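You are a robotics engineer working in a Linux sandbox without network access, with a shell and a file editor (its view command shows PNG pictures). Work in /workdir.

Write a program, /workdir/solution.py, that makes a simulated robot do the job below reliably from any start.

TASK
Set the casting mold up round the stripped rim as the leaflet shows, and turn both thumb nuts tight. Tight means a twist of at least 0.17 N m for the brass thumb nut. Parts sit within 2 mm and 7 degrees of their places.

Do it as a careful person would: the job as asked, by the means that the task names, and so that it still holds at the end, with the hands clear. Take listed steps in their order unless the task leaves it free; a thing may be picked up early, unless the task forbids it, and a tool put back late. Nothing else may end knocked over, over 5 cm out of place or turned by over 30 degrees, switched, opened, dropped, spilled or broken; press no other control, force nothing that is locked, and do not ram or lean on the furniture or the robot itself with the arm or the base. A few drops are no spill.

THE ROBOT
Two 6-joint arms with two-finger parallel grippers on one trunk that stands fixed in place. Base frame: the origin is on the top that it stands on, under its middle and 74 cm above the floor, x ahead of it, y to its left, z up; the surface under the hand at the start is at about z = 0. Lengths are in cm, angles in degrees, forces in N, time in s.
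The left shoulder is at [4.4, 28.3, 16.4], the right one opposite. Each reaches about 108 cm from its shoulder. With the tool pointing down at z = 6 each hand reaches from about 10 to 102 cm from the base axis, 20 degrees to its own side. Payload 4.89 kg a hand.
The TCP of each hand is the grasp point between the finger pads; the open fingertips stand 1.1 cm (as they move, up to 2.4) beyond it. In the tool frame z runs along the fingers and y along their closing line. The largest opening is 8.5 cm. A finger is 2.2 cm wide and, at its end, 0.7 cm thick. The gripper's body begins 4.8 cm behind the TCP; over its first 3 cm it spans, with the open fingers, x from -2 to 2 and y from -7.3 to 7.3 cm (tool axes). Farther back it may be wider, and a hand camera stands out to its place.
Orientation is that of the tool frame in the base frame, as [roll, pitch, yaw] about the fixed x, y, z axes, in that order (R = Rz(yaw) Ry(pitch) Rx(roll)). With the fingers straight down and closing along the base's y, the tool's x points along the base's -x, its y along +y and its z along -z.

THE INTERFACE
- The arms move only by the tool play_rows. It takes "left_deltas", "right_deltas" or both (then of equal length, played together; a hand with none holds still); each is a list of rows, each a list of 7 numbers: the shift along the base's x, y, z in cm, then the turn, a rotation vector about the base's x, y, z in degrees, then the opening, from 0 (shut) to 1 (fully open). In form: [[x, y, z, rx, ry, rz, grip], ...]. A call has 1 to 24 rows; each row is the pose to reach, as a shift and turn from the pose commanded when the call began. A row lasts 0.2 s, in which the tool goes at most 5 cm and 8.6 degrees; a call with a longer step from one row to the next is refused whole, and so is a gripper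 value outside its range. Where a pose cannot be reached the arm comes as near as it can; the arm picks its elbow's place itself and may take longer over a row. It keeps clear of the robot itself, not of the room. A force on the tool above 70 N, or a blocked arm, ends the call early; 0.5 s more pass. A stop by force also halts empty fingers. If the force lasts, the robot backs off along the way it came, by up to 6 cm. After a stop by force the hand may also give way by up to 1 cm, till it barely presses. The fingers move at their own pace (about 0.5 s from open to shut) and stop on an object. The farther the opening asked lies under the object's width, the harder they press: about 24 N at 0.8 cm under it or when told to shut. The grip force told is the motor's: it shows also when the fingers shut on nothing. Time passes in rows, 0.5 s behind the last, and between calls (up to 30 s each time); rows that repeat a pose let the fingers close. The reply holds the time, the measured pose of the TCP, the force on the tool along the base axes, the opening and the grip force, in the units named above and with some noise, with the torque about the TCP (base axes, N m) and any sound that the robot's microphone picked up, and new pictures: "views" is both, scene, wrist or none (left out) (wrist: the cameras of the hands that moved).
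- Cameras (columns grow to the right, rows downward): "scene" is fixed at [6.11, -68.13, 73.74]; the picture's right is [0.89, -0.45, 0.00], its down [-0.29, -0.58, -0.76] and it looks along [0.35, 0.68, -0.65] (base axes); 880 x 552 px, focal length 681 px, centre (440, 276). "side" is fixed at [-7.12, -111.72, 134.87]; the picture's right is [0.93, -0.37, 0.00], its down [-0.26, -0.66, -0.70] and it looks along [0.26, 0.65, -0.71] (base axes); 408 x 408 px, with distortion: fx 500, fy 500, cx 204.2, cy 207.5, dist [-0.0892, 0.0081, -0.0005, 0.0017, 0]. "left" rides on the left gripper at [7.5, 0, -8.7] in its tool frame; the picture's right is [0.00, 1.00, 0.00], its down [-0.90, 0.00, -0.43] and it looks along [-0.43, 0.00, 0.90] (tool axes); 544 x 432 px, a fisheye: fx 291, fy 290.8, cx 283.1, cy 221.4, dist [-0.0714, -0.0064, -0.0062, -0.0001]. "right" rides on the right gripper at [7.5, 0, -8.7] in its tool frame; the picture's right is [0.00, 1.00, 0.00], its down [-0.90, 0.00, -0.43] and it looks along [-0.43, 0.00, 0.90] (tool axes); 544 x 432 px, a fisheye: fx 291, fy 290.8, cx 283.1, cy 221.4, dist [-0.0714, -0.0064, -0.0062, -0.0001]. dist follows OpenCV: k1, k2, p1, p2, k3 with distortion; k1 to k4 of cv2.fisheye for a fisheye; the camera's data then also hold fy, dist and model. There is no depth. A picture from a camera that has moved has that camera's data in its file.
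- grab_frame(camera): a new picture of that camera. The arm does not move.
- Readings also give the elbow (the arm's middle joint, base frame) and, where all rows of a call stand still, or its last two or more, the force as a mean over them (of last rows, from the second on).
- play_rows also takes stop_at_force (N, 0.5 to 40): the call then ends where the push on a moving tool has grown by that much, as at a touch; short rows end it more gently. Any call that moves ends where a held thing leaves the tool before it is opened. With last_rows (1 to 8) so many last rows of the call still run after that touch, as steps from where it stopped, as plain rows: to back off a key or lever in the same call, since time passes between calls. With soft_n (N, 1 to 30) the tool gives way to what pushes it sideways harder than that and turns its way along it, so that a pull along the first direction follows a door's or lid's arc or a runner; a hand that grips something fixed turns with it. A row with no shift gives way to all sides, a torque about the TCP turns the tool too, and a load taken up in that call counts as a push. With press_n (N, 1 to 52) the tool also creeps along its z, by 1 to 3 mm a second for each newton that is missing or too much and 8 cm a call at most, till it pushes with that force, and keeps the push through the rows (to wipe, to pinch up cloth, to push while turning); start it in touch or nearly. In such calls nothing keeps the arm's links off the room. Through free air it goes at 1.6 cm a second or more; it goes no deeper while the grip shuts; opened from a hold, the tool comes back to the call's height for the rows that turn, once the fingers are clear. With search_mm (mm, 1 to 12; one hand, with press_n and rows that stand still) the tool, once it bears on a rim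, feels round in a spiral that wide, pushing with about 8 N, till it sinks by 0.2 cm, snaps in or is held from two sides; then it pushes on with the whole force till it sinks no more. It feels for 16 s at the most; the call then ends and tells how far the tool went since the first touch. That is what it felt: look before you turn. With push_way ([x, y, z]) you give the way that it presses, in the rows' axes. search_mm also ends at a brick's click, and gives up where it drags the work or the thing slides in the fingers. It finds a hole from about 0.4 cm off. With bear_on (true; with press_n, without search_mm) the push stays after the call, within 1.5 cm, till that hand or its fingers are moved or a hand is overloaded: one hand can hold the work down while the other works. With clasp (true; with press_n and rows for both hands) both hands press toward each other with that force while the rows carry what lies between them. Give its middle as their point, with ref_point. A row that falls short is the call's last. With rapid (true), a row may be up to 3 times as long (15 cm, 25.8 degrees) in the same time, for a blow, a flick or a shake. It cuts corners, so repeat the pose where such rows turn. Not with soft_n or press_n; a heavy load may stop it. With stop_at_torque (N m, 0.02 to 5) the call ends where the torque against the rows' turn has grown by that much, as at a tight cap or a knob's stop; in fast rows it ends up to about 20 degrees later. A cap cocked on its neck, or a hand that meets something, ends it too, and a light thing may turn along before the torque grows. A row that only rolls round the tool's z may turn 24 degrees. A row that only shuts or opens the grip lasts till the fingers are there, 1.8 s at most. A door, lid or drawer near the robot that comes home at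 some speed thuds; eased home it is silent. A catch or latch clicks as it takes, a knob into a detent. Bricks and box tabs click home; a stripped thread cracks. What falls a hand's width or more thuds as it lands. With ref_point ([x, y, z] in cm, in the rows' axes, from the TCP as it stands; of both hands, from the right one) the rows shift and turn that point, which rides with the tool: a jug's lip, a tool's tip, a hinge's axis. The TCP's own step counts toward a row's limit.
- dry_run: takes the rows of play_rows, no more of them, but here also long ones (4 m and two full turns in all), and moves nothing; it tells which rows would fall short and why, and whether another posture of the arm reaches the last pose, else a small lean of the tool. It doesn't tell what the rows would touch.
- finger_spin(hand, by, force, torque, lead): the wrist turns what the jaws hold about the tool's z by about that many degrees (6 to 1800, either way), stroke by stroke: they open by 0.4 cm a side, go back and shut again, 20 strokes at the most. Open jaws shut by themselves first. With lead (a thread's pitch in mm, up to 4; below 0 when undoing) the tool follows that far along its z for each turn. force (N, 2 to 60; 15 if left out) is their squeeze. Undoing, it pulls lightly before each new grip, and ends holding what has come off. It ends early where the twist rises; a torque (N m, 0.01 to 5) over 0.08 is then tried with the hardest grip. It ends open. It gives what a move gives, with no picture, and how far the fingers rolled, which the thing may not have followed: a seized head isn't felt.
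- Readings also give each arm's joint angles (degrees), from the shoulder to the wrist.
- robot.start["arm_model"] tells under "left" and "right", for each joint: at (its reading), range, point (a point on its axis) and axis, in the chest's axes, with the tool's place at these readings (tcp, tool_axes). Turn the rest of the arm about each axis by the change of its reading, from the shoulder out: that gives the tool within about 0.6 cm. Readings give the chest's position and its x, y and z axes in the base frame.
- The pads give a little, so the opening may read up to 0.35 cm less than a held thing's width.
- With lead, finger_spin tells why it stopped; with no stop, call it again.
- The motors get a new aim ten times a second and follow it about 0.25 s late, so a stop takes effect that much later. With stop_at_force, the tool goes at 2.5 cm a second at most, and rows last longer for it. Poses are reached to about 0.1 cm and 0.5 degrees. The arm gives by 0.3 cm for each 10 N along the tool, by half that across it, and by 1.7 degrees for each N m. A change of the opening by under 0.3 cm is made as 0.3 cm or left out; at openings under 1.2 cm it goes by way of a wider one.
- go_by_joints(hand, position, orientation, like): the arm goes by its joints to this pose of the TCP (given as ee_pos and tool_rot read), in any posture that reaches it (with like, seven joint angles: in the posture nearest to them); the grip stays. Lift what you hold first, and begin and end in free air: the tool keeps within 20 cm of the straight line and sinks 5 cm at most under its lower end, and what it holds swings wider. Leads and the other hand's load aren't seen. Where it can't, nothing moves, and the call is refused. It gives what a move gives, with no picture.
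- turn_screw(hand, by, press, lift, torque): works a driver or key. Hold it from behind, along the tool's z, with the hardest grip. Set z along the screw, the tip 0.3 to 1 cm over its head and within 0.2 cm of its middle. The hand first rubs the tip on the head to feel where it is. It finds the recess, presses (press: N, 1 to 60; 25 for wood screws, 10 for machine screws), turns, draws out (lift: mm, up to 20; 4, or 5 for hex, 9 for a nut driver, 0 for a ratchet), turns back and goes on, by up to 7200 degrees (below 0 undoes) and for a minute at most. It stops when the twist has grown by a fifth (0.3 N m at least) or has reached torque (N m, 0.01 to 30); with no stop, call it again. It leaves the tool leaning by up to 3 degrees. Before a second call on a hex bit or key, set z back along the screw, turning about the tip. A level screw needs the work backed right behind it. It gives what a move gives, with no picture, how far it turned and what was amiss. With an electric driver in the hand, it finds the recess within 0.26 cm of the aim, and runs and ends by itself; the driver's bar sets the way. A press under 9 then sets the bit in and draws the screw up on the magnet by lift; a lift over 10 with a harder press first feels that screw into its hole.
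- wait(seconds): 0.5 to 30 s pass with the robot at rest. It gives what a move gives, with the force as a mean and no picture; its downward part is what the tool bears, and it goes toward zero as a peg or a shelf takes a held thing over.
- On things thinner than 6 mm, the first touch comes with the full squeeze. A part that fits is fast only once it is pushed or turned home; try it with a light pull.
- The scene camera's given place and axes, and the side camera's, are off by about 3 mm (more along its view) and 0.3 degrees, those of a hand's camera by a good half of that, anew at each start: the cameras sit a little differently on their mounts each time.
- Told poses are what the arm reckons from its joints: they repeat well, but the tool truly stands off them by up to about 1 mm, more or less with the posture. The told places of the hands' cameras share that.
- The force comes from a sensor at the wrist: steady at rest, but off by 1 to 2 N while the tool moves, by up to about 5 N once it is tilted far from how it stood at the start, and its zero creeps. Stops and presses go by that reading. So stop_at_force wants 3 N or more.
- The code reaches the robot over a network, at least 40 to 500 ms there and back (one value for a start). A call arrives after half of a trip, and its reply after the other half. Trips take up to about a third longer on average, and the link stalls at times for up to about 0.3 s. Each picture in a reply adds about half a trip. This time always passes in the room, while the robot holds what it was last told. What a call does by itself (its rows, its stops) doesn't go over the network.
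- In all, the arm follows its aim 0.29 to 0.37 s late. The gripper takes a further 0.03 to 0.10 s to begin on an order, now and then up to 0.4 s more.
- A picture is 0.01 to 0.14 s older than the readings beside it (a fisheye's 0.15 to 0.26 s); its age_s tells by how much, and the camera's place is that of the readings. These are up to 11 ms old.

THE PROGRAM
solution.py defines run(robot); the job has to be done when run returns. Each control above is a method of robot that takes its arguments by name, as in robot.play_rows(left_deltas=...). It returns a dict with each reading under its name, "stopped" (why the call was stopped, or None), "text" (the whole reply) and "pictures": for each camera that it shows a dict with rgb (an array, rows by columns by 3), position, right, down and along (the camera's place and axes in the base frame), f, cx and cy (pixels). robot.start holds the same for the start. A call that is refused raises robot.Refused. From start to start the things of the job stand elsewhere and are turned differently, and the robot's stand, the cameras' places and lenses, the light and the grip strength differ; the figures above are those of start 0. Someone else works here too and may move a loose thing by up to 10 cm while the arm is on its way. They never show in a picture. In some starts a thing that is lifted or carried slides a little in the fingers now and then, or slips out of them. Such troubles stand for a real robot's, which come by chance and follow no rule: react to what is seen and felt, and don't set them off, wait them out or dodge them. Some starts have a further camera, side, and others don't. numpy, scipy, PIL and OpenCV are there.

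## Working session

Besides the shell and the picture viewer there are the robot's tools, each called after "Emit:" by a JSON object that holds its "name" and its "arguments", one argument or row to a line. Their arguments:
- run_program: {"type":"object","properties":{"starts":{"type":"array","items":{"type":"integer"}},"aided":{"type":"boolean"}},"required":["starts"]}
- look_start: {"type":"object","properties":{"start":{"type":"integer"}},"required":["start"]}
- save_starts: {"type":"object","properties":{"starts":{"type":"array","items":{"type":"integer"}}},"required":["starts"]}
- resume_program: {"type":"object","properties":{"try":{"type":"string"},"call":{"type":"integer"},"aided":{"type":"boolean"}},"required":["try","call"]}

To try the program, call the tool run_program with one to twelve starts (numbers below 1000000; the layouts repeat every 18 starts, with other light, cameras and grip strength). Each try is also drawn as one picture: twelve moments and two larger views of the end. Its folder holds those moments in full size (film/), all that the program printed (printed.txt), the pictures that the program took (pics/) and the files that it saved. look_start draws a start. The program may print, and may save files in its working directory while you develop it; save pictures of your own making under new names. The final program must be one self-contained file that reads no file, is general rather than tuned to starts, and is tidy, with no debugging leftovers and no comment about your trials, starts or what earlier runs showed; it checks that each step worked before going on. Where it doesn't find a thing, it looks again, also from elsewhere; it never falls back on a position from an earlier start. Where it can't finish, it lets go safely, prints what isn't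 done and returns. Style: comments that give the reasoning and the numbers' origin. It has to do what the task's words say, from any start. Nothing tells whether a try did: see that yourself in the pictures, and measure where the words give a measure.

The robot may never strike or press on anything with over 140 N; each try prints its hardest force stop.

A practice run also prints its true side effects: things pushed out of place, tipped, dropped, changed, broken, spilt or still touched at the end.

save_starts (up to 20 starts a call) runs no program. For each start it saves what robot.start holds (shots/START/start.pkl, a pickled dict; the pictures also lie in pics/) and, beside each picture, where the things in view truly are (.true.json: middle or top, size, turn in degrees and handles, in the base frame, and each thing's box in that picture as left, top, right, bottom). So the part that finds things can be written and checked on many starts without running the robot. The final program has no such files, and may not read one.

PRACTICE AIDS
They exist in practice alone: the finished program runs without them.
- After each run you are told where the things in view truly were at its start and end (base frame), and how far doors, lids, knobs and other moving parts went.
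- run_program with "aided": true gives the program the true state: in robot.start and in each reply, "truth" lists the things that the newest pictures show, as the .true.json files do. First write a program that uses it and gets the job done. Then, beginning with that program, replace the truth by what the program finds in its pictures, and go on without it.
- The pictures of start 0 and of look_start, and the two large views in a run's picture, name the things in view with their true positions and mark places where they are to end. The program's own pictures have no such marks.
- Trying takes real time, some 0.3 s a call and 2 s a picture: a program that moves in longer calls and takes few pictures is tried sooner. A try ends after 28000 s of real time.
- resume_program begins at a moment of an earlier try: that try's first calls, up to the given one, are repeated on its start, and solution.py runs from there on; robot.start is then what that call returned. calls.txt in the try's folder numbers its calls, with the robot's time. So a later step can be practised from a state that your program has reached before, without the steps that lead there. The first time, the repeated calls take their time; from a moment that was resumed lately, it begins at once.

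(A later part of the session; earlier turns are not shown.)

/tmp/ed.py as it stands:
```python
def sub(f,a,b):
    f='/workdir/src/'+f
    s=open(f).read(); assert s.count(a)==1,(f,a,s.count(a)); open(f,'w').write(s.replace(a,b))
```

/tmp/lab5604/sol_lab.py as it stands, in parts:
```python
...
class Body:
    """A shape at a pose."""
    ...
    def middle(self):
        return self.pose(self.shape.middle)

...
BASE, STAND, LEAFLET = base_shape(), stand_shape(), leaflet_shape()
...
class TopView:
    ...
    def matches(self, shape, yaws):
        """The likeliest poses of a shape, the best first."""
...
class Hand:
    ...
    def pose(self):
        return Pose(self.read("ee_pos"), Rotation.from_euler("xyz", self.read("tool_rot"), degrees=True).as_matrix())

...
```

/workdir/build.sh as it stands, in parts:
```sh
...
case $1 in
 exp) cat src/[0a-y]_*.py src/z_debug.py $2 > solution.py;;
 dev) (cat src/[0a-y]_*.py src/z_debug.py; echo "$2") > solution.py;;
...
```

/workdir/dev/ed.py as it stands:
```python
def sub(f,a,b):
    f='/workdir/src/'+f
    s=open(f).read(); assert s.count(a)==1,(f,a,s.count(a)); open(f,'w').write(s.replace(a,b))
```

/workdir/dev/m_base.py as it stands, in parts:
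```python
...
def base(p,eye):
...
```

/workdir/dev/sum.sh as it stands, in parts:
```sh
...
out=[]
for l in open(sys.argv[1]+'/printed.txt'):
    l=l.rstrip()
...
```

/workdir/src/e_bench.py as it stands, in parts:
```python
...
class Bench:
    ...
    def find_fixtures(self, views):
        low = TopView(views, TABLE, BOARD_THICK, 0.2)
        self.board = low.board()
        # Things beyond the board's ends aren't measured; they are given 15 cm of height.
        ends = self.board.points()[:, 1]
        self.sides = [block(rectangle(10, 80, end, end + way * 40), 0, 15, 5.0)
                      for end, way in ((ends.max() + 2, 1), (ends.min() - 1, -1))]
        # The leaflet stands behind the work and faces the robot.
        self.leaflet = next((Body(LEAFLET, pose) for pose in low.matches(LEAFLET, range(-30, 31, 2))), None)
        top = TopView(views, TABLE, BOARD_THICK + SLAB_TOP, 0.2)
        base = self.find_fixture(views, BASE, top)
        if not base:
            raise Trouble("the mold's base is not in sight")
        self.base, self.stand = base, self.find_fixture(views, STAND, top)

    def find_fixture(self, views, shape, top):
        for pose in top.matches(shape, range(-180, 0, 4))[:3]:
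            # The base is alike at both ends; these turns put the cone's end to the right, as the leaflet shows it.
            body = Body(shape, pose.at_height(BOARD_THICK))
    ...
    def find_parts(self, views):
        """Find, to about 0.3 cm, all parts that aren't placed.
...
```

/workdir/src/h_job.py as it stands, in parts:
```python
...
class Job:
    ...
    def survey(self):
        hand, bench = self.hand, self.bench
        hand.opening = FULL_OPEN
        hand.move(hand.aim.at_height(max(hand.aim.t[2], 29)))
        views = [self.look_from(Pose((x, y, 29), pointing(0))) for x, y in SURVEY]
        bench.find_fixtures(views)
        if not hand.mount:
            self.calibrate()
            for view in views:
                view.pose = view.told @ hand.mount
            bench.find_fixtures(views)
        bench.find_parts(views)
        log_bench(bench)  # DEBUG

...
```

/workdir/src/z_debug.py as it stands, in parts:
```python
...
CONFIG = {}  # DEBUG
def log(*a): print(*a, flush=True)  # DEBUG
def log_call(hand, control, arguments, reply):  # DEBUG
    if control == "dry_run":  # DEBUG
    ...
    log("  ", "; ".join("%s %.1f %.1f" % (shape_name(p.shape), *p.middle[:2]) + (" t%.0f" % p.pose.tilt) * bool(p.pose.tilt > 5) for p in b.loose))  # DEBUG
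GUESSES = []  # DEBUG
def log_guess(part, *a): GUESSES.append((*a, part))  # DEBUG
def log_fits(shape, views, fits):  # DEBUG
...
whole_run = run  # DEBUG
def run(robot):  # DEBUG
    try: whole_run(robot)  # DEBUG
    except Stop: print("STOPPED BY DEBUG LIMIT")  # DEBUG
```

View /tmp/m.png

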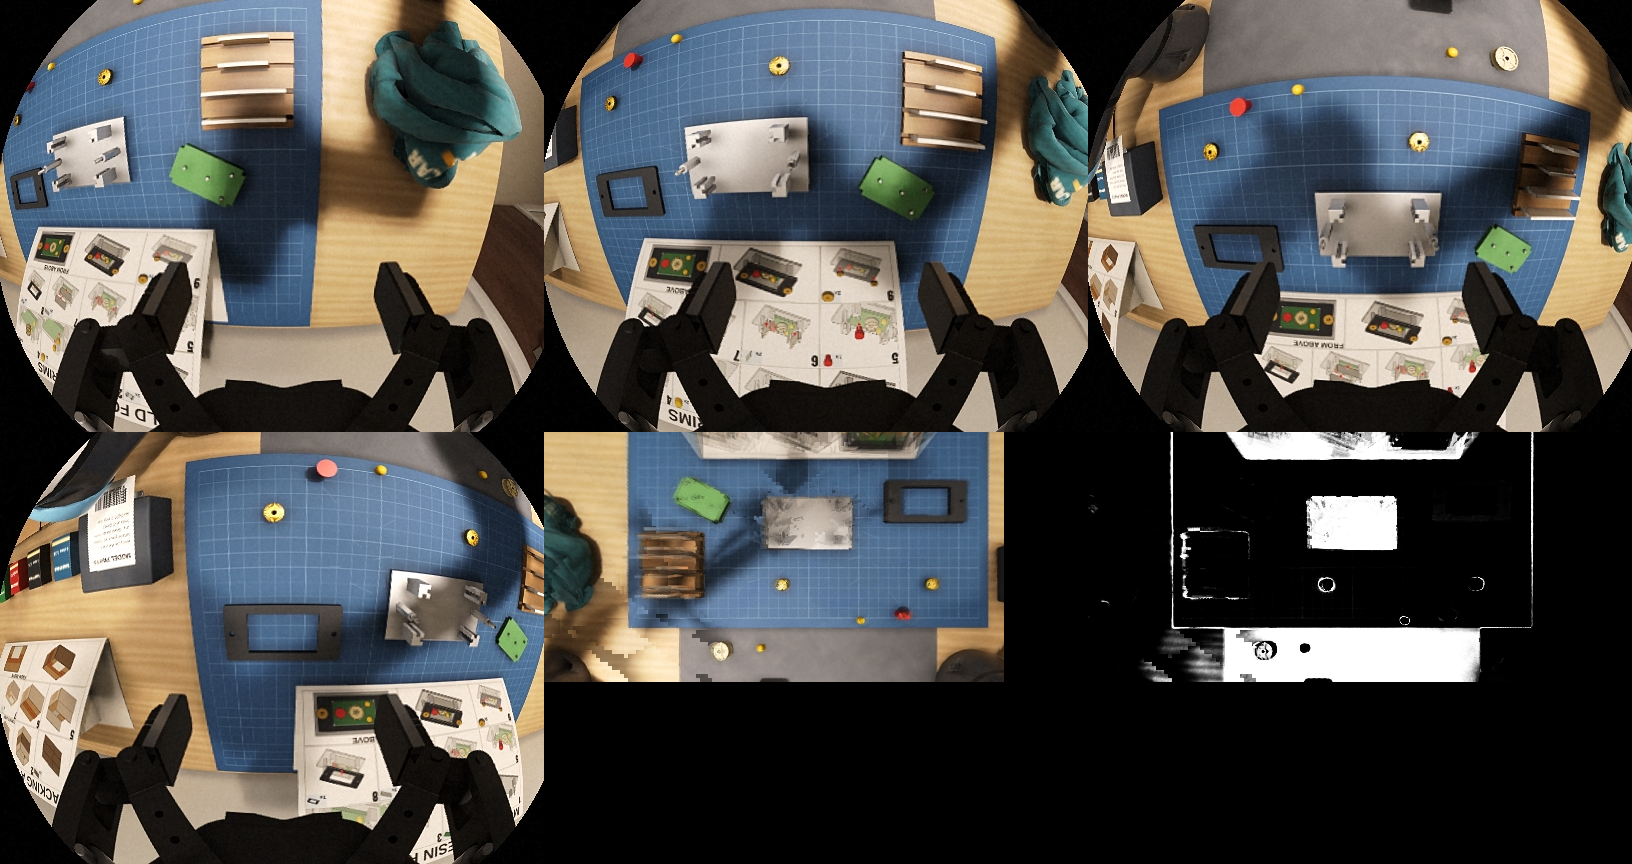

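```bash
cd /workdir/dev; python3 - <<'E'
from ed import sub
sub('z_debug.py','''def log(*a): print(*a, flush=True)  # DEBUG
''','''def log(*a): print(*a, flush=True, file=open("log.txt", "a") if CONFIG.get("file") else None)  # DEBUG
''')
sub('z_debug.py','''GUESSES = []  # DEBUG
''','''    if CONFIG.get("survey only"): raise Stop  # DEBUG
GUESSES = []  # DEBUG
''')
sub('z_debug.py','''    try: whole_run(robot)  # DEBUG
''','''    CONFIG["file"] = 1; globals()["print"] = lambda *a, _p=print, **k: (_p(*a, **k), k or log(*a))  # DEBUG
    try: whole_run(robot)  # DEBUG
''')
sub('e_bench.py','''        # The leaflet stands behind the work and faces the robot.
        self.leaflet = next((Body(LEAFLET, pose) for pose in low.matches(LEAFLET, range(-30, 31, 2))), None)
''','')
sub('e_bench.py','''        self.base, self.stand = base, self.find_fixture(views, STAND, top)
''','''        self.base, self.stand = base, self.find_fixture(views, STAND, top)
        # The leaflet stands behind the work and faces the robot.
        self.leaflet = next((Body(LEAFLET, pose) for pose in low.matches(LEAFLET, range(-30, 31, 2))
                             if pose.t[0] > base.middle[0] + 5), None)
''')
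sub('h_job.py','''        bench.find_parts(views)
''','''        if CONFIG.get("survey only"): raise Stop  # DEBUG
        bench.find_parts(views)
''')
E
cd ..; sed -i "s#'/printed.txt'#('/log.txt' if __import__('os').path.exists(sys.argv[1]+'/log.txt') else '/printed.txt')#" dev/sum.sh; ./build.sh dev 'CONFIG["survey only"]=1'
```

```text
1880 solution.py
```

Emit:
{"name": "run_program", "arguments": {
  "starts": [31,32,34,35,37,38,39,40,41,42,44,45],
  "aided": true
}}

```text
start 31: the program ran to its end; ended at 50 s after 27 calls; force stops 0; side effects: none; picture: runs/022_start31/film.png
truly, at the start (base frame, cm): green pattern plate middle [43.7, 13.8, 1.5], turned -48.0 degrees; stripped master rim middle [19.0, 20.1, 1.5], turned 13.0 degrees; red pouring cone middle [22.8, -11.8, 2.2], turned 144.0 degrees; yellow register dome middle [30.7, -16.3, 1.4], turned 67.0 degrees; yellow register dome middle [20.3, 11.3, 1.4], turned 118.0 degrees; long mold wall middle [32.0, 22.5, 3.2], turned -90.0 degrees; short mold wall middle [25.2, 22.5, 3.2], turned -90.0 degrees; long mold wall middle [35.4, 22.5, 3.2], turned -90.0 degrees; short mold wall middle [28.6, 22.5, 3.2], turned -90.0 degrees; black clamp frame middle [42.8, -27.0, 1.0], turned -90.0 degrees; brass thumb nut middle [25.6, -18.3, 1.3], turned 10.0 degrees; brass thumb nut middle [33.7, -30.2, 1.3], turned -131.0 degrees; casting mold leaflet middle [60.9, -4.0, 13.9], turned -90.0 degrees; blue project board middle [44.8, -4.0, 0.3], turned -90.0 degrees; mold base middle [38.3, -4.0, 4.4], turned -90.0 degrees; slotted wall stand middle [30.3, 22.5, 1.3], turned -90.0 degrees
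truly, at the end (base frame, cm): green pattern plate middle [43.7, 13.8, 1.5], turned -48.0 degrees; stripped master rim middle [19.0, 20.1, 1.5], turned 13.0 degrees; red pouring cone middle [22.8, -11.8, 2.2], turned 144.0 degrees; yellow register dome middle [30.7, -16.3, 1.4], turned 67.0 degrees; yellow register dome middle [20.3, 11.3, 1.4], turned 118.0 degrees; long mold wall middle [32.0, 22.5, 3.2], turned -90.0 degrees; short mold wall middle [25.2, 22.5, 3.2], turned -90.0 degrees; long mold wall middle [35.4, 22.5, 3.2], turned -90.0 degrees; short mold wall middle [28.6, 22.5, 3.2], turned -90.0 degrees; black clamp frame middle [42.8, -27.0, 1.0], turned -90.0 degrees; brass thumb nut middle [25.6, -18.3, 1.3], turned 10.0 degrees; brass thumb nut middle [33.7, -30.2, 1.3], turned -131.0 degrees; mold base middle [38.3, -4.0, 4.4], turned -90.0 degrees; blue project board middle [44.8, -4.0, 0.3], turned -90.0 degrees; casting mold leaflet middle [60.9, -4.0, 13.9], turned -90.0 degrees; slotted wall stand middle [30.3, 22.5, 1.3], turned -90.0 degrees
truly, parts that move: brown carton back bottom flap turns from 90 (shut) to 0 (open) degrees: 0 at the start, 0 to 0 on the way, 0 at the end
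STOPPED BY DEBUG LIMIT

start 32: the program ran to its end; ended at 47 s after 27 calls; force stops 0; side effects: none; picture: runs/022_start32/film.png
truly, at the start (base frame, cm): green pattern plate middle [44.3, 28.5, 1.5], turned -52.0 degrees; stripped master rim middle [18.0, 11.5, 1.5], turned -87.0 degrees; red pouring cone middle [16.3, 3.9, 1.6], turned 177.0 degrees; yellow register dome middle [20.3, -23.6, 1.4], turned 175.0 degrees; yellow register dome middle [29.5, -15.3, 1.4], turned 6.0 degrees; long mold wall middle [32.0, 22.5, 3.2], turned -90.0 degrees; short mold wall middle [25.2, 22.5, 3.2], turned -90.0 degrees; long mold wall middle [35.4, 22.5, 3.2], turned -90.0 degrees; short mold wall middle [28.6, 22.5, 3.2], turned -90.0 degrees; black clamp frame middle [41.5, -29.5, 1.0], turned 95.0 degrees; brass thumb nut middle [23.5, 3.1, 1.3], turned -70.0 degrees; brass thumb nut middle [19.5, -27.8, 1.3], turned -96.0 degrees; casting mold leaflet middle [60.9, -4.0, 13.9], turned -90.0 degrees; blue project board middle [44.8, -4.0, 0.3], turned -90.0 degrees; mold base middle [38.3, -4.0, 4.4], turned -90.0 degrees; slotted wall stand middle [30.3, 22.5, 1.3], turned -90.0 degrees
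truly, at the end (base frame, cm): green pattern plate middle [44.3, 28.5, 1.5], turned -52.0 degrees; stripped master rim middle [18.0, 11.5, 1.5], turned -87.0 degrees; red pouring cone middle [16.3, 3.9, 1.6], turned 177.0 degrees; yellow register dome middle [20.3, -23.6, 1.4], turned 175.0 degrees; yellow register dome middle [29.5, -15.3, 1.4], turned 6.0 degrees; long mold wall middle [32.0, 22.5, 3.2], turned -90.0 degrees; short mold wall middle [25.2, 22.5, 3.2], turned -90.0 degrees; long mold wall middle [35.4, 22.5, 3.2], turned -90.0 degrees; short mold wall middle [28.6, 22.5, 3.2], turned -90.0 degrees; black clamp frame middle [41.5, -29.5, 1.0], turned 95.0 degrees; brass thumb nut middle [23.5, 3.1, 1.3], turned -70.0 degrees; brass thumb nut middle [19.5, -27.8, 1.3], turned -96.0 degrees; mold base middle [38.3, -4.0, 4.4], turned -90.0 degrees; blue project board middle [44.8, -4.0, 0.3], turned -90.0 degrees; casting mold leaflet middle [60.9, -4.0, 13.9], turned -90.0 degrees; slotted wall stand middle [30.3, 22.5, 1.3], turned -90.0 degrees
truly, parts that move: brown carton back wall turns from 90 (shut) to 0 (open) degrees: 178 at the start, 178 to 178 on the way, 178 at the end
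STOPPED BY DEBUG LIMIT

start 34: the program ran to its end; ended at 48 s after 27 calls; force stops 0; side effects: none; picture: runs/022_start34/film.png
truly, at the start (base frame, cm): green pattern plate middle [44.3, 14.5, 1.5], turned -90.0 degrees; stripped master rim middle [23.7, 4.2, 1.5], turned -104.0 degrees; red pouring cone middle [22.6, -5.0, 2.2], turned -164.0 degrees; yellow register dome middle [36.5, 10.9, 1.4], turned 165.0 degrees; yellow register dome middle [16.3, 2.4, 0.8], turned -48.0 degrees; long mold wall middle [32.0, 22.5, 3.2], turned -90.0 degrees; short mold wall middle [25.2, 22.5, 3.2], turned -90.0 degrees; long mold wall middle [35.4, 22.5, 3.2], turned -90.0 degrees; short mold wall middle [28.6, 22.5, 3.2], turned -90.0 degrees; black clamp frame middle [42.8, -27.0, 1.0], turned -90.0 degrees; brass thumb nut middle [30.4, 7.3, 1.3], turned 178.0 degrees; brass thumb nut middle [40.7, -16.3, 1.3], turned 3.0 degrees; casting mold leaflet middle [60.9, -4.0, 13.9], turned -90.0 degrees; blue project board middle [44.8, -4.0, 0.3], turned -90.0 degrees; slotted wall stand middle [30.3, 22.5, 1.3], turned -90.0 degrees; teal club t-shirt middle [30.5, 49.1, 4.1], its own corners (two of the hem, then the upper outer ends) [[16.9, 53.5, 0.2], [30.5, 50.9, 0.1], [21.9, 41.4, 0.3], [23.5, 57.0, 0.1]], the middle of its top edge [44.4, 48.2, 0.9], 13% lying open
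truly, at the end (base frame, cm): green pattern plate middle [44.3, 14.5, 1.5], turned -90.0 degrees; stripped master rim middle [23.7, 4.2, 1.5], turned -104.0 degrees; red pouring cone middle [22.6, -5.0, 2.2], turned -164.0 degrees; yellow register dome middle [36.5, 10.9, 1.4], turned 165.0 degrees; yellow register dome middle [16.3, 2.4, 0.8], turned -48.0 degrees; long mold wall middle [32.0, 22.5, 3.2], turned -90.0 degrees; short mold wall middle [25.2, 22.5, 3.2], turned -90.0 degrees; long mold wall middle [35.4, 22.5, 3.2], turned -90.0 degrees; short mold wall middle [28.6, 22.5, 3.2], turned -90.0 degrees; black clamp frame middle [42.8, -27.0, 1.0], turned -90.0 degrees; brass thumb nut middle [30.4, 7.3, 1.3], turned 178.0 degrees; brass thumb nut middle [40.7, -16.3, 1.3], turned 3.0 degrees; mold base middle [38.3, -4.0, 4.4], turned -90.0 degrees; blue project board middle [44.8, -4.0, 0.3], turned -90.0 degrees; casting mold leaflet middle [60.9, -4.0, 13.9], turned -90.0 degrees; slotted wall stand middle [30.3, 22.5, 1.3], turned -90.0 degrees
truly, parts that move: brown carton back bottom flap turns from 90 (shut) to 0 (open) degrees: 0 at the start, 0 to 0 on the way, 0 at the end; brown carton back wall turns from 90 (shut) to 0 (open) degrees: 178 at the start, 178 to 178 on the way, 178 at the end
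STOPPED BY DEBUG LIMIT

start 35: the program ran to its end; ended at 47 s after 27 calls; force stops 0; side effects: none; picture: runs/022_start35/film.png
truly, at the start (base frame, cm): green pattern plate middle [44.3, 14.5, 1.5], turned -90.0 degrees; stripped master rim middle [29.1, 0.7, 1.5], turned -123.0 degrees; red pouring cone middle [21.4, -22.0, 2.2], turned -158.0 degrees; yellow register dome middle [25.2, -29.6, 1.4], turned -128.0 degrees; yellow register dome middle [18.8, 3.5, 1.4], turned -93.0 degrees; long mold wall middle [32.0, 22.5, 3.2], turned -90.0 degrees; short mold wall middle [25.2, 22.5, 3.2], turned -90.0 degrees; long mold wall middle [35.4, 22.5, 3.2], turned -90.0 degrees; short mold wall middle [28.6, 22.5, 3.2], turned -90.0 degrees; black clamp frame middle [37.6, -25.0, 1.0], turned -89.0 degrees; brass thumb nut middle [22.7, -7.5, 1.3], turned 15.0 degrees; brass thumb nut middle [28.0, -12.8, 1.3], turned 108.0 degrees; casting mold leaflet middle [60.9, -4.0, 13.9], turned -90.0 degrees; blue project board middle [44.8, -4.0, 0.3], turned -90.0 degrees; mold base middle [38.3, -4.0, 4.4], turned -90.0 degrees; slotted wall stand middle [30.3, 22.5, 1.3], turned -90.0 degrees
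truly, at the end (base frame, cm): green pattern plate middle [44.3, 14.5, 1.5], turned -90.0 degrees; stripped master rim middle [29.1, 0.7, 1.5], turned -123.0 degrees; red pouring cone middle [21.4, -22.0, 2.2], turned -158.0 degrees; yellow register dome middle [25.2, -29.6, 1.4], turned -128.0 degrees; yellow register dome middle [18.8, 3.5, 1.4], turned -93.0 degrees; long mold wall middle [32.0, 22.5, 3.2], turned -90.0 degrees; short mold wall middle [25.2, 22.5, 3.2], turned -90.0 degrees; long mold wall middle [35.4, 22.5, 3.2], turned -90.0 degrees; short mold wall middle [28.6, 22.5, 3.2], turned -90.0 degrees; black clamp frame middle [37.6, -25.0, 1.0], turned -89.0 degrees; brass thumb nut middle [22.7, -7.5, 1.3], turned 15.0 degrees; brass thumb nut middle [28.0, -12.8, 1.3], turned 108.0 degrees; mold base middle [38.3, -4.0, 4.4], turned -90.0 degrees; blue project board middle [44.8, -4.0, 0.3], turned -90.0 degrees; casting mold leaflet middle [60.9, -4.0, 13.9], turned -90.0 degrees; slotted wall stand middle [30.3, 22.5, 1.3], turned -90.0 degrees
truly, parts that move: brown carton back bottom flap turns from 90 (shut) to 0 (open) degrees: 0 at the start, 0 to 0 on the way, 0 at the end; brown carton front bottom flap turns from 90 (shut) to 0 (open) degrees: 0 at the start, 0 to 0 on the way, 0 at the end
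STOPPED BY DEBUG LIMIT

start 37: the program ran to its end; ended at 54 s after 27 calls; force stops 0; side effects: none; picture: runs/022_start37/film.png
truly, at the start (base frame, cm): green pattern plate middle [44.6, 23.7, 1.5], turned -20.0 degrees; stripped master rim middle [19.4, 13.4, 1.5], turned -151.0 degrees; red pouring cone middle [11.7, -0.8, 1.6], turned 49.0 degrees; yellow register dome middle [16.2, -2.3, 0.8], turned 102.0 degrees; yellow register dome middle [21.6, -6.2, 1.4], turned -152.0 degrees; long mold wall middle [32.0, 22.5, 3.2], turned -90.0 degrees; short mold wall middle [25.2, 22.5, 3.2], turned -90.0 degrees; long mold wall middle [35.4, 22.5, 3.2], turned -90.0 degrees; short mold wall middle [28.6, 22.5, 3.2], turned -90.0 degrees; black clamp frame middle [38.4, -22.6, 1.0], turned -106.0 degrees; brass thumb nut middle [29.2, -12.4, 1.3], turned 124.0 degrees; brass thumb nut middle [25.4, -29.6, 1.3], turned -66.0 degrees; casting mold leaflet middle [60.9, -4.0, 13.9], turned -90.0 degrees; blue project board middle [44.8, -4.0, 0.3], turned -90.0 degrees; mold base middle [38.3, -4.0, 4.4], turned -90.0 degrees; teal club t-shirt middle [30.5, 49.1, 4.1], its own corners (two of the hem, then the upper outer ends) [[16.9, 53.5, 0.2], [30.5, 50.9, 0.1], [21.9, 41.4, 0.3], [23.5, 57.0, 0.1]], the middle of its top edge [44.4, 48.2, 0.9], 13% lying open
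truly, at the end (base frame, cm): green pattern plate middle [44.6, 23.7, 1.5], turned -20.0 degrees; stripped master rim middle [19.4, 13.4, 1.5], turned -151.0 degrees; red pouring cone middle [11.7, -0.8, 1.6], turned 49.0 degrees; yellow register dome middle [16.2, -2.3, 0.8], turned 102.0 degrees; yellow register dome middle [21.6, -6.2, 1.4], turned -152.0 degrees; long mold wall middle [32.0, 22.5, 3.2], turned -90.0 degrees; short mold wall middle [25.2, 22.5, 3.2], turned -90.0 degrees; long mold wall middle [35.4, 22.5, 3.2], turned -90.0 degrees; short mold wall middle [28.6, 22.5, 3.2], turned -90.0 degrees; black clamp frame middle [38.4, -22.6, 1.0], turned -106.0 degrees; brass thumb nut middle [29.2, -12.4, 1.3], turned 124.0 degrees; brass thumb nut middle [25.4, -29.6, 1.3], turned -66.0 degrees; mold base middle [38.3, -4.0, 4.4], turned -90.0 degrees; blue project board middle [44.8, -4.0, 0.3], turned -90.0 degrees; casting mold leaflet middle [60.9, -4.0, 13.9], turned -90.0 degrees; slotted wall stand middle [30.3, 22.5, 1.3], turned -90.0 degrees
truly, parts that move: brown carton back wall turns from 90 (shut) to 0 (open) degrees: 178 at the start, 178 to 178 on the way, 178 at the end; brown carton left wall turns from 90 (shut) to 0 (open) degrees: 2 at the start, 2 to 2 on the way, 2 at the end
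STOPPED BY DEBUG LIMIT

start 38: the program ran to its end; ended at 47 s after 27 calls; force stops 0; side effects: none; picture: runs/022_start38/film.png
truly, at the start (base frame, cm): green pattern plate middle [43.1, 19.4, 1.5], turned -84.0 degrees; stripped master rim middle [30.0, 9.9, 1.5], turned -77.0 degrees; red pouring cone middle [40.7, 9.7, 2.2], turned -165.0 degrees; yellow register dome middle [15.1, 1.1, 0.8], turned -9.0 degrees; yellow register dome middle [25.7, -30.3, 1.4], turned -177.0 degrees; long mold wall middle [32.0, 22.5, 3.2], turned -90.0 degrees; short mold wall middle [25.2, 22.5, 3.2], turned -90.0 degrees; long mold wall middle [35.4, 22.5, 3.2], turned -90.0 degrees; short mold wall middle [28.6, 22.5, 3.2], turned -90.0 degrees; black clamp frame middle [42.8, -27.0, 1.0], turned -90.0 degrees; brass thumb nut middle [27.9, -5.3, 1.3], turned -165.0 degrees; brass thumb nut middle [20.4, -14.1, 1.3], turned -17.0 degrees; casting mold leaflet middle [60.9, -4.0, 13.9], turned -90.0 degrees; blue project board middle [44.8, -4.0, 0.3], turned -90.0 degrees; mold base middle [38.3, -4.0, 4.4], turned -90.0 degrees; teal club t-shirt middle [30.5, 49.1, 4.1], its own corners (two of the hem, then the upper outer ends) [[16.9, 53.5, 0.2], [30.5, 50.9, 0.1], [21.9, 41.4, 0.3], [23.5, 57.0, 0.1]], the middle of its top edge [44.4, 48.2, 0.9], 13% lying open
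truly, at the end (base frame, cm): green pattern plate middle [43.1, 19.4, 1.5], turned -84.0 degrees; stripped master rim middle [30.0, 9.9, 1.5], turned -77.0 degrees; red pouring cone middle [40.7, 9.7, 2.2], turned -165.0 degrees; yellow register dome middle [15.1, 1.1, 0.8], turned -9.0 degrees; yellow register dome middle [25.7, -30.3, 1.4], turned -177.0 degrees; long mold wall middle [32.0, 22.5, 3.2], turned -90.0 degrees; short mold wall middle [25.2, 22.5, 3.2], turned -90.0 degrees; long mold wall middle [35.4, 22.5, 3.2], turned -90.0 degrees; short mold wall middle [28.6, 22.5, 3.2], turned -90.0 degrees; black clamp frame middle [42.8, -27.0, 1.0], turned -90.0 degrees; brass thumb nut middle [27.9, -5.3, 1.3], turned -165.0 degrees; brass thumb nut middle [20.4, -14.1, 1.3], turned -17.0 degrees; mold base middle [38.3, -4.0, 4.4], turned -90.0 degrees; blue project board middle [44.8, -4.0, 0.3], turned -90.0 degrees; casting mold leaflet middle [60.9, -4.0, 13.9], turned -90.0 degrees; slotted wall stand middle [30.3, 22.5, 1.3], turned -90.0 degrees
truly, parts that move: brown carton back top flap turns from 90 (shut) to 0 (open) degrees: 0 at the start, 0 to 0 on the way, 0 at the end; brown carton back wall turns from 90 (shut) to 0 (open) degrees: 178 at the start, 178 to 178 on the way, 178 at the end; brown carton left wall turns from 90 (shut) to 0 (open) degrees: 2 at the start, 2 to 2 on the way, 2 at the end
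STOPPED BY DEBUG LIMIT

start 39: the program ran to its end; ended at 47 s after 27 calls; force stops 0; side effects: none; picture: runs/022_start39/film.png
truly, at the start (base frame, cm): green pattern plate middle [44.3, 9.5, 1.5], turned -90.0 degrees; stripped master rim middle [16.9, 17.9, 1.3], turned -137.0 degrees; red pouring cone middle [27.2, -8.4, 2.2], turned -134.0 degrees; yellow register dome middle [35.5, 7.5, 1.4], turned 52.0 degrees; yellow register dome middle [16.0, 0.3, 0.8], turned -99.0 degrees; long mold wall middle [32.0, 17.5, 3.2], turned -90.0 degrees; short mold wall middle [25.2, 17.5, 3.2], turned -90.0 degrees; long mold wall middle [35.4, 17.5, 3.2], turned -90.0 degrees; short mold wall middle [28.6, 17.5, 3.2], turned -90.0 degrees; black clamp frame middle [33.0, -34.6, 1.0], turned -61.0 degrees; brass thumb nut middle [20.6, -9.0, 1.3], turned -157.0 degrees; brass thumb nut middle [27.1, -22.9, 1.3], turned -3.0 degrees; casting mold leaflet middle [60.9, -9.0, 13.9], turned -90.0 degrees; blue project board middle [44.8, -9.0, 0.3], turned -90.0 degrees; mold base middle [38.3, -9.0, 4.4], turned -90.0 degrees; slotted wall stand middle [30.3, 17.5, 1.3], turned -90.0 degrees
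truly, at the end (base frame, cm): green pattern plate middle [44.3, 9.5, 1.5], turned -90.0 degrees; stripped master rim middle [16.9, 17.9, 1.3], turned -137.0 degrees; red pouring cone middle [27.2, -8.4, 2.2], turned -134.0 degrees; yellow register dome middle [35.5, 7.5, 1.4], turned 52.0 degrees; yellow register dome middle [16.0, 0.3, 0.8], turned -99.0 degrees; long mold wall middle [32.0, 17.5, 3.2], turned -90.0 degrees; short mold wall middle [25.2, 17.5, 3.2], turned -90.0 degrees; long mold wall middle [35.4, 17.5, 3.2], turned -90.0 degrees; short mold wall middle [28.6, 17.5, 3.2], turned -90.0 degrees; black clamp frame middle [33.0, -34.6, 1.0], turned -61.0 degrees; brass thumb nut middle [20.6, -9.0, 1.3], turned -157.0 degrees; brass thumb nut middle [27.1, -22.9, 1.3], turned -3.0 degrees; mold base middle [38.3, -9.0, 4.4], turned -90.0 degrees; blue project board middle [44.8, -9.0, 0.3], turned -90.0 degrees; casting mold leaflet middle [60.9, -9.0, 13.9], turned -90.0 degrees; slotted wall stand middle [30.3, 17.5, 1.3], turned -90.0 degrees
STOPPED BY DEBUG LIMIT

start 40: the program ran to its end; ended at 49 s after 27 calls; force stops 0; side effects: none; picture: runs/022_start40/film.png
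truly, at the start (base frame, cm): green pattern plate middle [43.6, 27.8, 1.5], turned 125.0 degrees; stripped master rim middle [28.6, 11.4, 1.5], turned -56.0 degrees; red pouring cone middle [18.4, -8.1, 2.2], turned 48.0 degrees; yellow register dome middle [23.7, 13.3, 1.4], turned -23.0 degrees; yellow register dome middle [11.7, 5.7, 0.8], turned -146.0 degrees; long mold wall middle [32.0, 22.5, 3.2], turned -90.0 degrees; short mold wall middle [25.2, 22.5, 3.2], turned -90.0 degrees; long mold wall middle [35.4, 22.5, 3.2], turned -90.0 degrees; short mold wall middle [28.6, 22.5, 3.2], turned -90.0 degrees; black clamp frame middle [42.8, -27.0, 1.0], turned -90.0 degrees; brass thumb nut middle [34.4, 8.5, 1.3], turned -41.0 degrees; brass thumb nut middle [38.5, -16.0, 1.3], turned 162.0 degrees; casting mold leaflet middle [60.9, -4.0, 13.9], turned -90.0 degrees; blue project board middle [44.8, -4.0, 0.3], turned -90.0 degrees; mold base middle [38.3, -4.0, 4.4], turned -90.0 degrees; slotted wall stand middle [30.3, 22.5, 1.3], turned -90.0 degrees
truly, at the end (base frame, cm): green pattern plate middle [43.6, 27.8, 1.5], turned 125.0 degrees; stripped master rim middle [28.6, 11.4, 1.5], turned -56.0 degrees; red pouring cone middle [18.4, -8.1, 2.2], turned 48.0 degrees; yellow register dome middle [23.7, 13.3, 1.4], turned -23.0 degrees; yellow register dome middle [11.7, 5.7, 0.8], turned -146.0 degrees; long mold wall middle [32.0, 22.5, 3.2], turned -90.0 degrees; short mold wall middle [25.2, 22.5, 3.2], turned -90.0 degrees; long mold wall middle [35.4, 22.5, 3.2], turned -90.0 degrees; short mold wall middle [28.6, 22.5, 3.2], turned -90.0 degrees; black clamp frame middle [42.8, -27.0, 1.0], turned -90.0 degrees; brass thumb nut middle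 [34.4, 8.5, 1.3], turned -41.0 degrees; brass thumb nut middle [38.5, -16.0, 1.3], turned 162.0 degrees; mold base middle [38.3, -4.0, 4.4], turned -90.0 degrees; blue project board middle [44.8, -4.0, 0.3], turned -90.0 degrees; casting mold leaflet middle [60.9, -4.0, 13.9], turned -90.0 degrees; slotted wall stand middle [30.3, 22.5, 1.3], turned -90.0 degrees
truly, parts that move: brown carton back wall turns from 90 (shut) to 0 (open) degrees: 178 at the start, 178 to 178 on the way, 178 at the end
STOPPED BY DEBUG LIMIT

start 41: the program ran to its end; ended at 46 s after 27 calls; force stops 0; side effects: none; picture: runs/022_start41/film.png
truly, at the start (base frame, cm): green pattern plate middle [43.0, 20.9, 1.5], turned -178.0 degrees; stripped master rim middle [29.7, -5.6, 1.5], turned 177.0 degrees; red pouring cone middle [16.1, 22.1, 1.0], turned -77.0 degrees; yellow register dome middle [14.5, 1.1, 0.7], turned 22.0 degrees; yellow register dome middle [24.6, -21.7, 1.4], turned 65.0 degrees; long mold wall middle [32.0, 22.5, 3.2], turned -90.0 degrees; short mold wall middle [25.2, 22.5, 3.2], turned -90.0 degrees; long mold wall middle [35.4, 22.5, 3.2], turned -90.0 degrees; short mold wall middle [28.6, 22.5, 3.2], turned -90.0 degrees; black clamp frame middle [38.7, -27.9, 1.0], turned 87.0 degrees; brass thumb nut middle [17.9, -7.2, 1.3], turned -10.0 degrees; brass thumb nut middle [29.7, -21.6, 1.3], turned -151.0 degrees; casting mold leaflet middle [60.9, -4.0, 13.9], turned -90.0 degrees; blue project board middle [44.8, -4.0, 0.3], turned -90.0 degrees; mold base middle [38.3, -4.0, 4.4], turned -90.0 degrees; slotted wall stand middle [30.3, 22.5, 1.3], turned -90.0 degrees
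truly, at the end (base frame, cm): green pattern plate middle [43.0, 20.9, 1.5], turned -178.0 degrees; stripped master rim middle [29.7, -5.6, 1.5], turned 177.0 degrees; red pouring cone middle [16.1, 22.1, 1.0], turned -77.0 degrees; yellow register dome middle [14.5, 1.1, 0.7], turned 22.0 degrees; yellow register dome middle [24.6, -21.7, 1.4], turned 65.0 degrees; long mold wall middle [32.0, 22.5, 3.2], turned -90.0 degrees; short mold wall middle [25.2, 22.5, 3.2], turned -90.0 degrees; long mold wall middle [35.4, 22.5, 3.2], turned -90.0 degrees; short mold wall middle [28.6, 22.5, 3.2], turned -90.0 degrees; black clamp frame middle [38.7, -27.9, 1.0], turned 87.0 degrees; brass thumb nut middle [17.9, -7.2, 1.3], turned -10.0 degrees; brass thumb nut middle [29.7, -21.6, 1.3], turned -151.0 degrees; mold base middle [38.3, -4.0, 4.4], turned -90.0 degrees; blue project board middle [44.8, -4.0, 0.3], turned -90.0 degrees; casting mold leaflet middle [60.9, -4.0, 13.9], turned -90.0 degrees; slotted wall stand middle [30.3, 22.5, 1.3], turned -90.0 degrees
truly, parts that move: brown carton back wall turns from 90 (shut) to 0 (open) degrees: 178 at the start, 178 to 178 on the way, 178 at the end
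STOPPED BY DEBUG LIMIT

start 42: the program ran to its end; ended at 52 s after 27 calls; force stops 0; side effects: none; picture: runs/022_start42/film.png
truly, at the start (base frame, cm): green pattern plate middle [44.4, 25.4, 1.5], turned 118.0 degrees; stripped master rim middle [41.6, -18.8, 1.5], turned -22.0 degrees; red pouring cone middle [35.6, -26.4, 2.2], turned -62.0 degrees; yellow register dome middle [31.1, 6.2, 1.4], turned 36.0 degrees; yellow register dome middle [36.2, -19.2, 1.4], turned -70.0 degrees; long mold wall middle [32.0, 22.5, 3.2], turned -90.0 degrees; short mold wall middle [25.2, 22.5, 3.2], turned -90.0 degrees; long mold wall middle [35.4, 22.5, 3.2], turned -90.0 degrees; short mold wall middle [28.6, 22.5, 3.2], turned -90.0 degrees; black clamp frame middle [19.4, -27.5, 1.0], turned -87.0 degrees; brass thumb nut middle [42.9, -27.8, 1.3], turned 28.0 degrees; brass thumb nut middle [18.6, -15.0, 1.3], turned 127.0 degrees; casting mold leaflet middle [60.9, -4.0, 13.9], turned -90.0 degrees; blue project board middle [44.8, -4.0, 0.3], turned -90.0 degrees; slotted wall stand middle [30.3, 22.5, 1.3], turned -90.0 degrees; mold base middle [38.3, -4.0, 4.4], turned -90.0 degrees
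truly, at the end (base frame, cm): green pattern plate middle [44.4, 25.4, 1.5], turned 118.0 degrees; stripped master rim middle [41.6, -18.8, 1.5], turned -22.0 degrees; red pouring cone middle [35.6, -26.4, 2.2], turned -62.0 degrees; yellow register dome middle [31.1, 6.2, 1.4], turned 36.0 degrees; yellow register dome middle [36.2, -19.2, 1.4], turned -70.0 degrees; long mold wall middle [32.0, 22.5, 3.2], turned -90.0 degrees; short mold wall middle [25.2, 22.5, 3.2], turned -90.0 degrees; long mold wall middle [35.4, 22.5, 3.2], turned -90.0 degrees; short mold wall middle [28.6, 22.5, 3.2], turned -90.0 degrees; black clamp frame middle [19.4, -27.5, 1.0], turned -87.0 degrees; brass thumb nut middle [42.9, -27.8, 1.3], turned 28.0 degrees; brass thumb nut middle [18.6, -15.0, 1.3], turned 127.0 degrees; mold base middle [38.3, -4.0, 4.4], turned -90.0 degrees; blue project board middle [44.8, -4.0, 0.3], turned -90.0 degrees; casting mold leaflet middle [60.9, -4.0, 13.9], turned -90.0 degrees; slotted wall stand middle [30.3, 22.5, 1.3], turned -90.0 degrees
truly, parts that move: brown carton back wall turns from 90 (shut) to 0 (open) degrees: 178 at the start, 178 to 178 on the way, 178 at the end
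STOPPED BY DEBUG LIMIT

start 44: the program ran to its end; ended at 48 s after 27 calls; force stops 0; side effects: none; picture: runs/022_start44/film.png
truly, at the start (base frame, cm): green pattern plate middle [41.8, 25.2, 1.5], turned -94.0 degrees; stripped master rim middle [20.0, 17.4, 1.5], turned 66.0 degrees; red pouring cone middle [28.7, -24.9, 2.2], turned 82.0 degrees; yellow register dome middle [31.9, 7.2, 1.4], turned 80.0 degrees; yellow register dome middle [20.3, 3.6, 1.4], turned -89.0 degrees; long mold wall middle [32.0, 22.5, 3.2], turned -90.0 degrees; short mold wall middle [25.2, 22.5, 3.2], turned -90.0 degrees; long mold wall middle [35.4, 22.5, 3.2], turned -90.0 degrees; short mold wall middle [28.6, 22.5, 3.2], turned -90.0 degrees; black clamp frame middle [40.4, -30.6, 1.0], turned 171.0 degrees; brass thumb nut middle [33.3, -15.2, 1.3], turned -180.0 degrees; brass thumb nut middle [21.2, -7.4, 1.3], turned 123.0 degrees; casting mold leaflet middle [60.9, -4.0, 13.9], turned -90.0 degrees; slotted wall stand middle [30.3, 22.5, 1.3], turned -90.0 degrees; blue project board middle [44.8, -4.0, 0.3], turned -90.0 degrees; mold base middle [38.3, -4.0, 4.4], turned -90.0 degrees
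truly, at the end (base frame, cm): green pattern plate middle [41.8, 25.2, 1.5], turned -94.0 degrees; stripped master rim middle [20.0, 17.4, 1.5], turned 66.0 degrees; red pouring cone middle [28.7, -24.9, 2.2], turned 82.0 degrees; yellow register dome middle [31.9, 7.2, 1.4], turned 80.0 degrees; yellow register dome middle [20.3, 3.6, 1.4], turned -89.0 degrees; long mold wall middle [32.0, 22.5, 3.2], turned -90.0 degrees; short mold wall middle [25.2, 22.5, 3.2], turned -90.0 degrees; long mold wall middle [35.4, 22.5, 3.2], turned -90.0 degrees; short mold wall middle [28.6, 22.5, 3.2], turned -90.0 degrees; black clamp frame middle [40.4, -30.6, 1.0], turned 171.0 degrees; brass thumb nut middle [33.3, -15.2, 1.3], turned -180.0 degrees; brass thumb nut middle [21.2, -7.4, 1.3], turned 123.0 degrees; mold base middle [38.3, -4.0, 4.4], turned -90.0 degrees; blue project board middle [44.8, -4.0, 0.3], turned -90.0 degrees; casting mold leaflet middle [60.9, -4.0, 13.9], turned -90.0 degrees; slotted wall stand middle [30.3, 22.5, 1.3], turned -90.0 degrees
STOPPED BY DEBUG LIMIT

start 45: the program ran to its end; ended at 46 s after 27 calls; force stops 0; side effects: none; picture: runs/022_start45/film.png
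truly, at the start (base frame, cm): green pattern plate middle [43.0, 11.7, 1.5], turned -117.0 degrees; stripped master rim middle [13.3, 8.2, 0.9], turned -158.0 degrees; red pouring cone middle [20.6, -26.9, 2.2], turned -60.0 degrees; yellow register dome middle [19.3, -19.3, 1.4], turned -46.0 degrees; yellow register dome middle [13.8, 0.5, 0.8], turned 128.0 degrees; long mold wall middle [32.0, 17.5, 3.2], turned -90.0 degrees; short mold wall middle [25.2, 17.5, 3.2], turned -90.0 degrees; long mold wall middle [35.4, 17.5, 3.2], turned -90.0 degrees; short mold wall middle [28.6, 17.5, 3.2], turned -90.0 degrees; black clamp frame middle [42.8, -32.0, 1.0], turned -90.0 degrees; brass thumb nut middle [26.5, -33.1, 1.3], turned 19.0 degrees; brass thumb nut middle [26.4, -3.9, 1.3], turned 64.0 degrees; casting mold leaflet middle [60.9, -9.0, 13.9], turned -90.0 degrees; slotted wall stand middle [30.3, 17.5, 1.3], turned -90.0 degrees; blue project board middle [44.8, -9.0, 0.3], turned -90.0 degrees; mold base middle [38.3, -9.0, 4.4], turned -90.0 degrees
truly, at the end (base frame, cm): green pattern plate middle [43.0, 11.7, 1.5], turned -117.0 degrees; stripped master rim middle [13.3, 8.2, 0.9], turned -158.0 degrees; red pouring cone middle [20.6, -26.9, 2.2], turned -60.0 degrees; yellow register dome middle [19.3, -19.3, 1.4], turned -46.0 degrees; yellow register dome middle [13.8, 0.5, 0.8], turned 128.0 degrees; long mold wall middle [32.0, 17.5, 3.2], turned -90.0 degrees; short mold wall middle [25.2, 17.5, 3.2], turned -90.0 degrees; long mold wall middle [35.4, 17.5, 3.2], turned -90.0 degrees; short mold wall middle [28.6, 17.5, 3.2], turned -90.0 degrees; black clamp frame middle [42.8, -32.0, 1.0], turned -90.0 degrees; brass thumb nut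 middle [26.5, -33.1, 1.3], turned 19.0 degrees; brass thumb nut middle [26.4, -3.9, 1.3], turned 64.0 degrees; mold base middle [38.3, -9.0, 4.4], turned -90.0 degrees; blue project board middle [44.8, -9.0, 0.3], turned -90.0 degrees; casting mold leaflet middle [60.9, -9.0, 13.9], turned -90.0 degrees; slotted wall stand middle [30.3, 17.5, 1.3], turned -90.0 degrees
truly, parts that move: brown carton back bottom flap turns from 90 (shut) to 0 (open) degrees: 0 at the start, 0 to 0 on the way, 0 at the end; brown carton front bottom flap turns from 90 (shut) to 0 (open) degrees: 0 at the start, 0 to 0 on the way, 0 at the end
STOPPED BY DEBUG LIMIT
```

```bash
cd /workdir; grep mount runs/022_*/log.txt | cut -c10-; cat dev/l35.py
```

```text
start31/log.txt:mount left (0.19 -0.02 -0.07 | -0.1 0.0 0.2) (38.35 -3.96 0.60 | 0.1 0.0 -90.1) 0.83
start32/log.txt:mount left (-0.05 0.07 -0.10 | -0.3 0.1 -0.3) (38.34 -4.05 0.60 | 0.1 0.0 -89.8) 0.83
start34/log.txt:mount left (-0.12 0.02 -0.04 | 0.1 0.2 -0.1) (38.26 -4.00 0.60 | -0.0 0.0 -89.8) 0.84
start35/log.txt:mount left (-0.14 -0.14 -0.30 | -0.1 0.1 0.0) (38.31 -4.00 0.60 | 0.1 0.1 -90.0) 0.86
start37/log.txt:mount left (0.09 0.06 -0.09 | -0.2 0.1 -0.2) (38.37 -3.96 0.60 | 0.1 -0.0 -89.7) 0.86
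start38/log.txt:mount left (0.10 0.08 -0.02 | -0.2 0.1 -0.1) (38.25 -4.01 0.60 | -0.0 0.1 -89.9) 0.81
start39/log.txt:mount left (-0.02 0.23 0.52 | -0.1 -0.0 0.2) (38.34 -8.96 0.60 | 0.1 0.0 -90.2) 0.83
start40/log.txt:mount left (0.21 -0.02 -0.38 | -0.3 -0.1 0.1) (38.35 -3.93 0.60 | 0.0 0.0 -90.1) 0.79
start41/log.txt:mount left (0.02 0.14 0.03 | -0.0 0.3 -0.0) (38.22 -4.02 0.60 | -0.0 -0.0 -89.9) 0.85
start42/log.txt:mount left (-0.15 0.24 -0.14 | -0.2 0.0 -0.2) (38.36 -4.04 0.60 | 0.1 0.0 -89.8) 0.83
start44/log.txt:mount left (-0.12 -0.12 -0.01 | -0.2 0.1 0.0) (38.27 -4.00 0.60 | -0.1 0.1 -90.0) 0.84
start45/log.txt:mount left (0.02 0.11 0.35 | -0.1 0.1 -0.1) (38.33 -9.01 0.60 | 0.0 0.0 -90.0) 0.80
from lab import *
import time
for start in map(int,sys.argv[1:]):
    vs,truth=survey(start); b=Bench(); t0=time.time()
    b.find_fixtures(vs); t1=time.time(); GUESSES.clear(); b.find_parts(vs)
    out=[]
    for t in truth:
        if NAMES.get(t['name']) in (None,'BASE','STAND'): continue
        sh=SHAPES[NAMES[t['name']]]; c=[p for p in b.loose if p.shape is sh]
        p=min(c,key=lambda p:apart(p.middle,np.array(t['centre'])),default=None)
        g=[g for g in GUESSES if p and apart(g[5].middle,p.middle)<0.01 and g[5].shape is sh]
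        bad=p is None or apart(p.middle,np.array(t['centre']))>0.6 or abs(p.pose.tilt-t['tilt'])>20 and sh in ROUND+(PLATE,)
        out.append(('!!' if bad else '')+NAMES[t['name']][:3]+(' %.2f'%g[-1][1] if g else '')+(' %s/%s t%.0f/%.0f'%(p and p.middle.round(1),t['centre'],p.pose.tilt if p else -1,t['tilt']) if bad else ''))
    print(start,'t %.0f %.0f'%(t1-t0,time.time()-t1),len(GUESSES),' '.join(out),flush=True)
```

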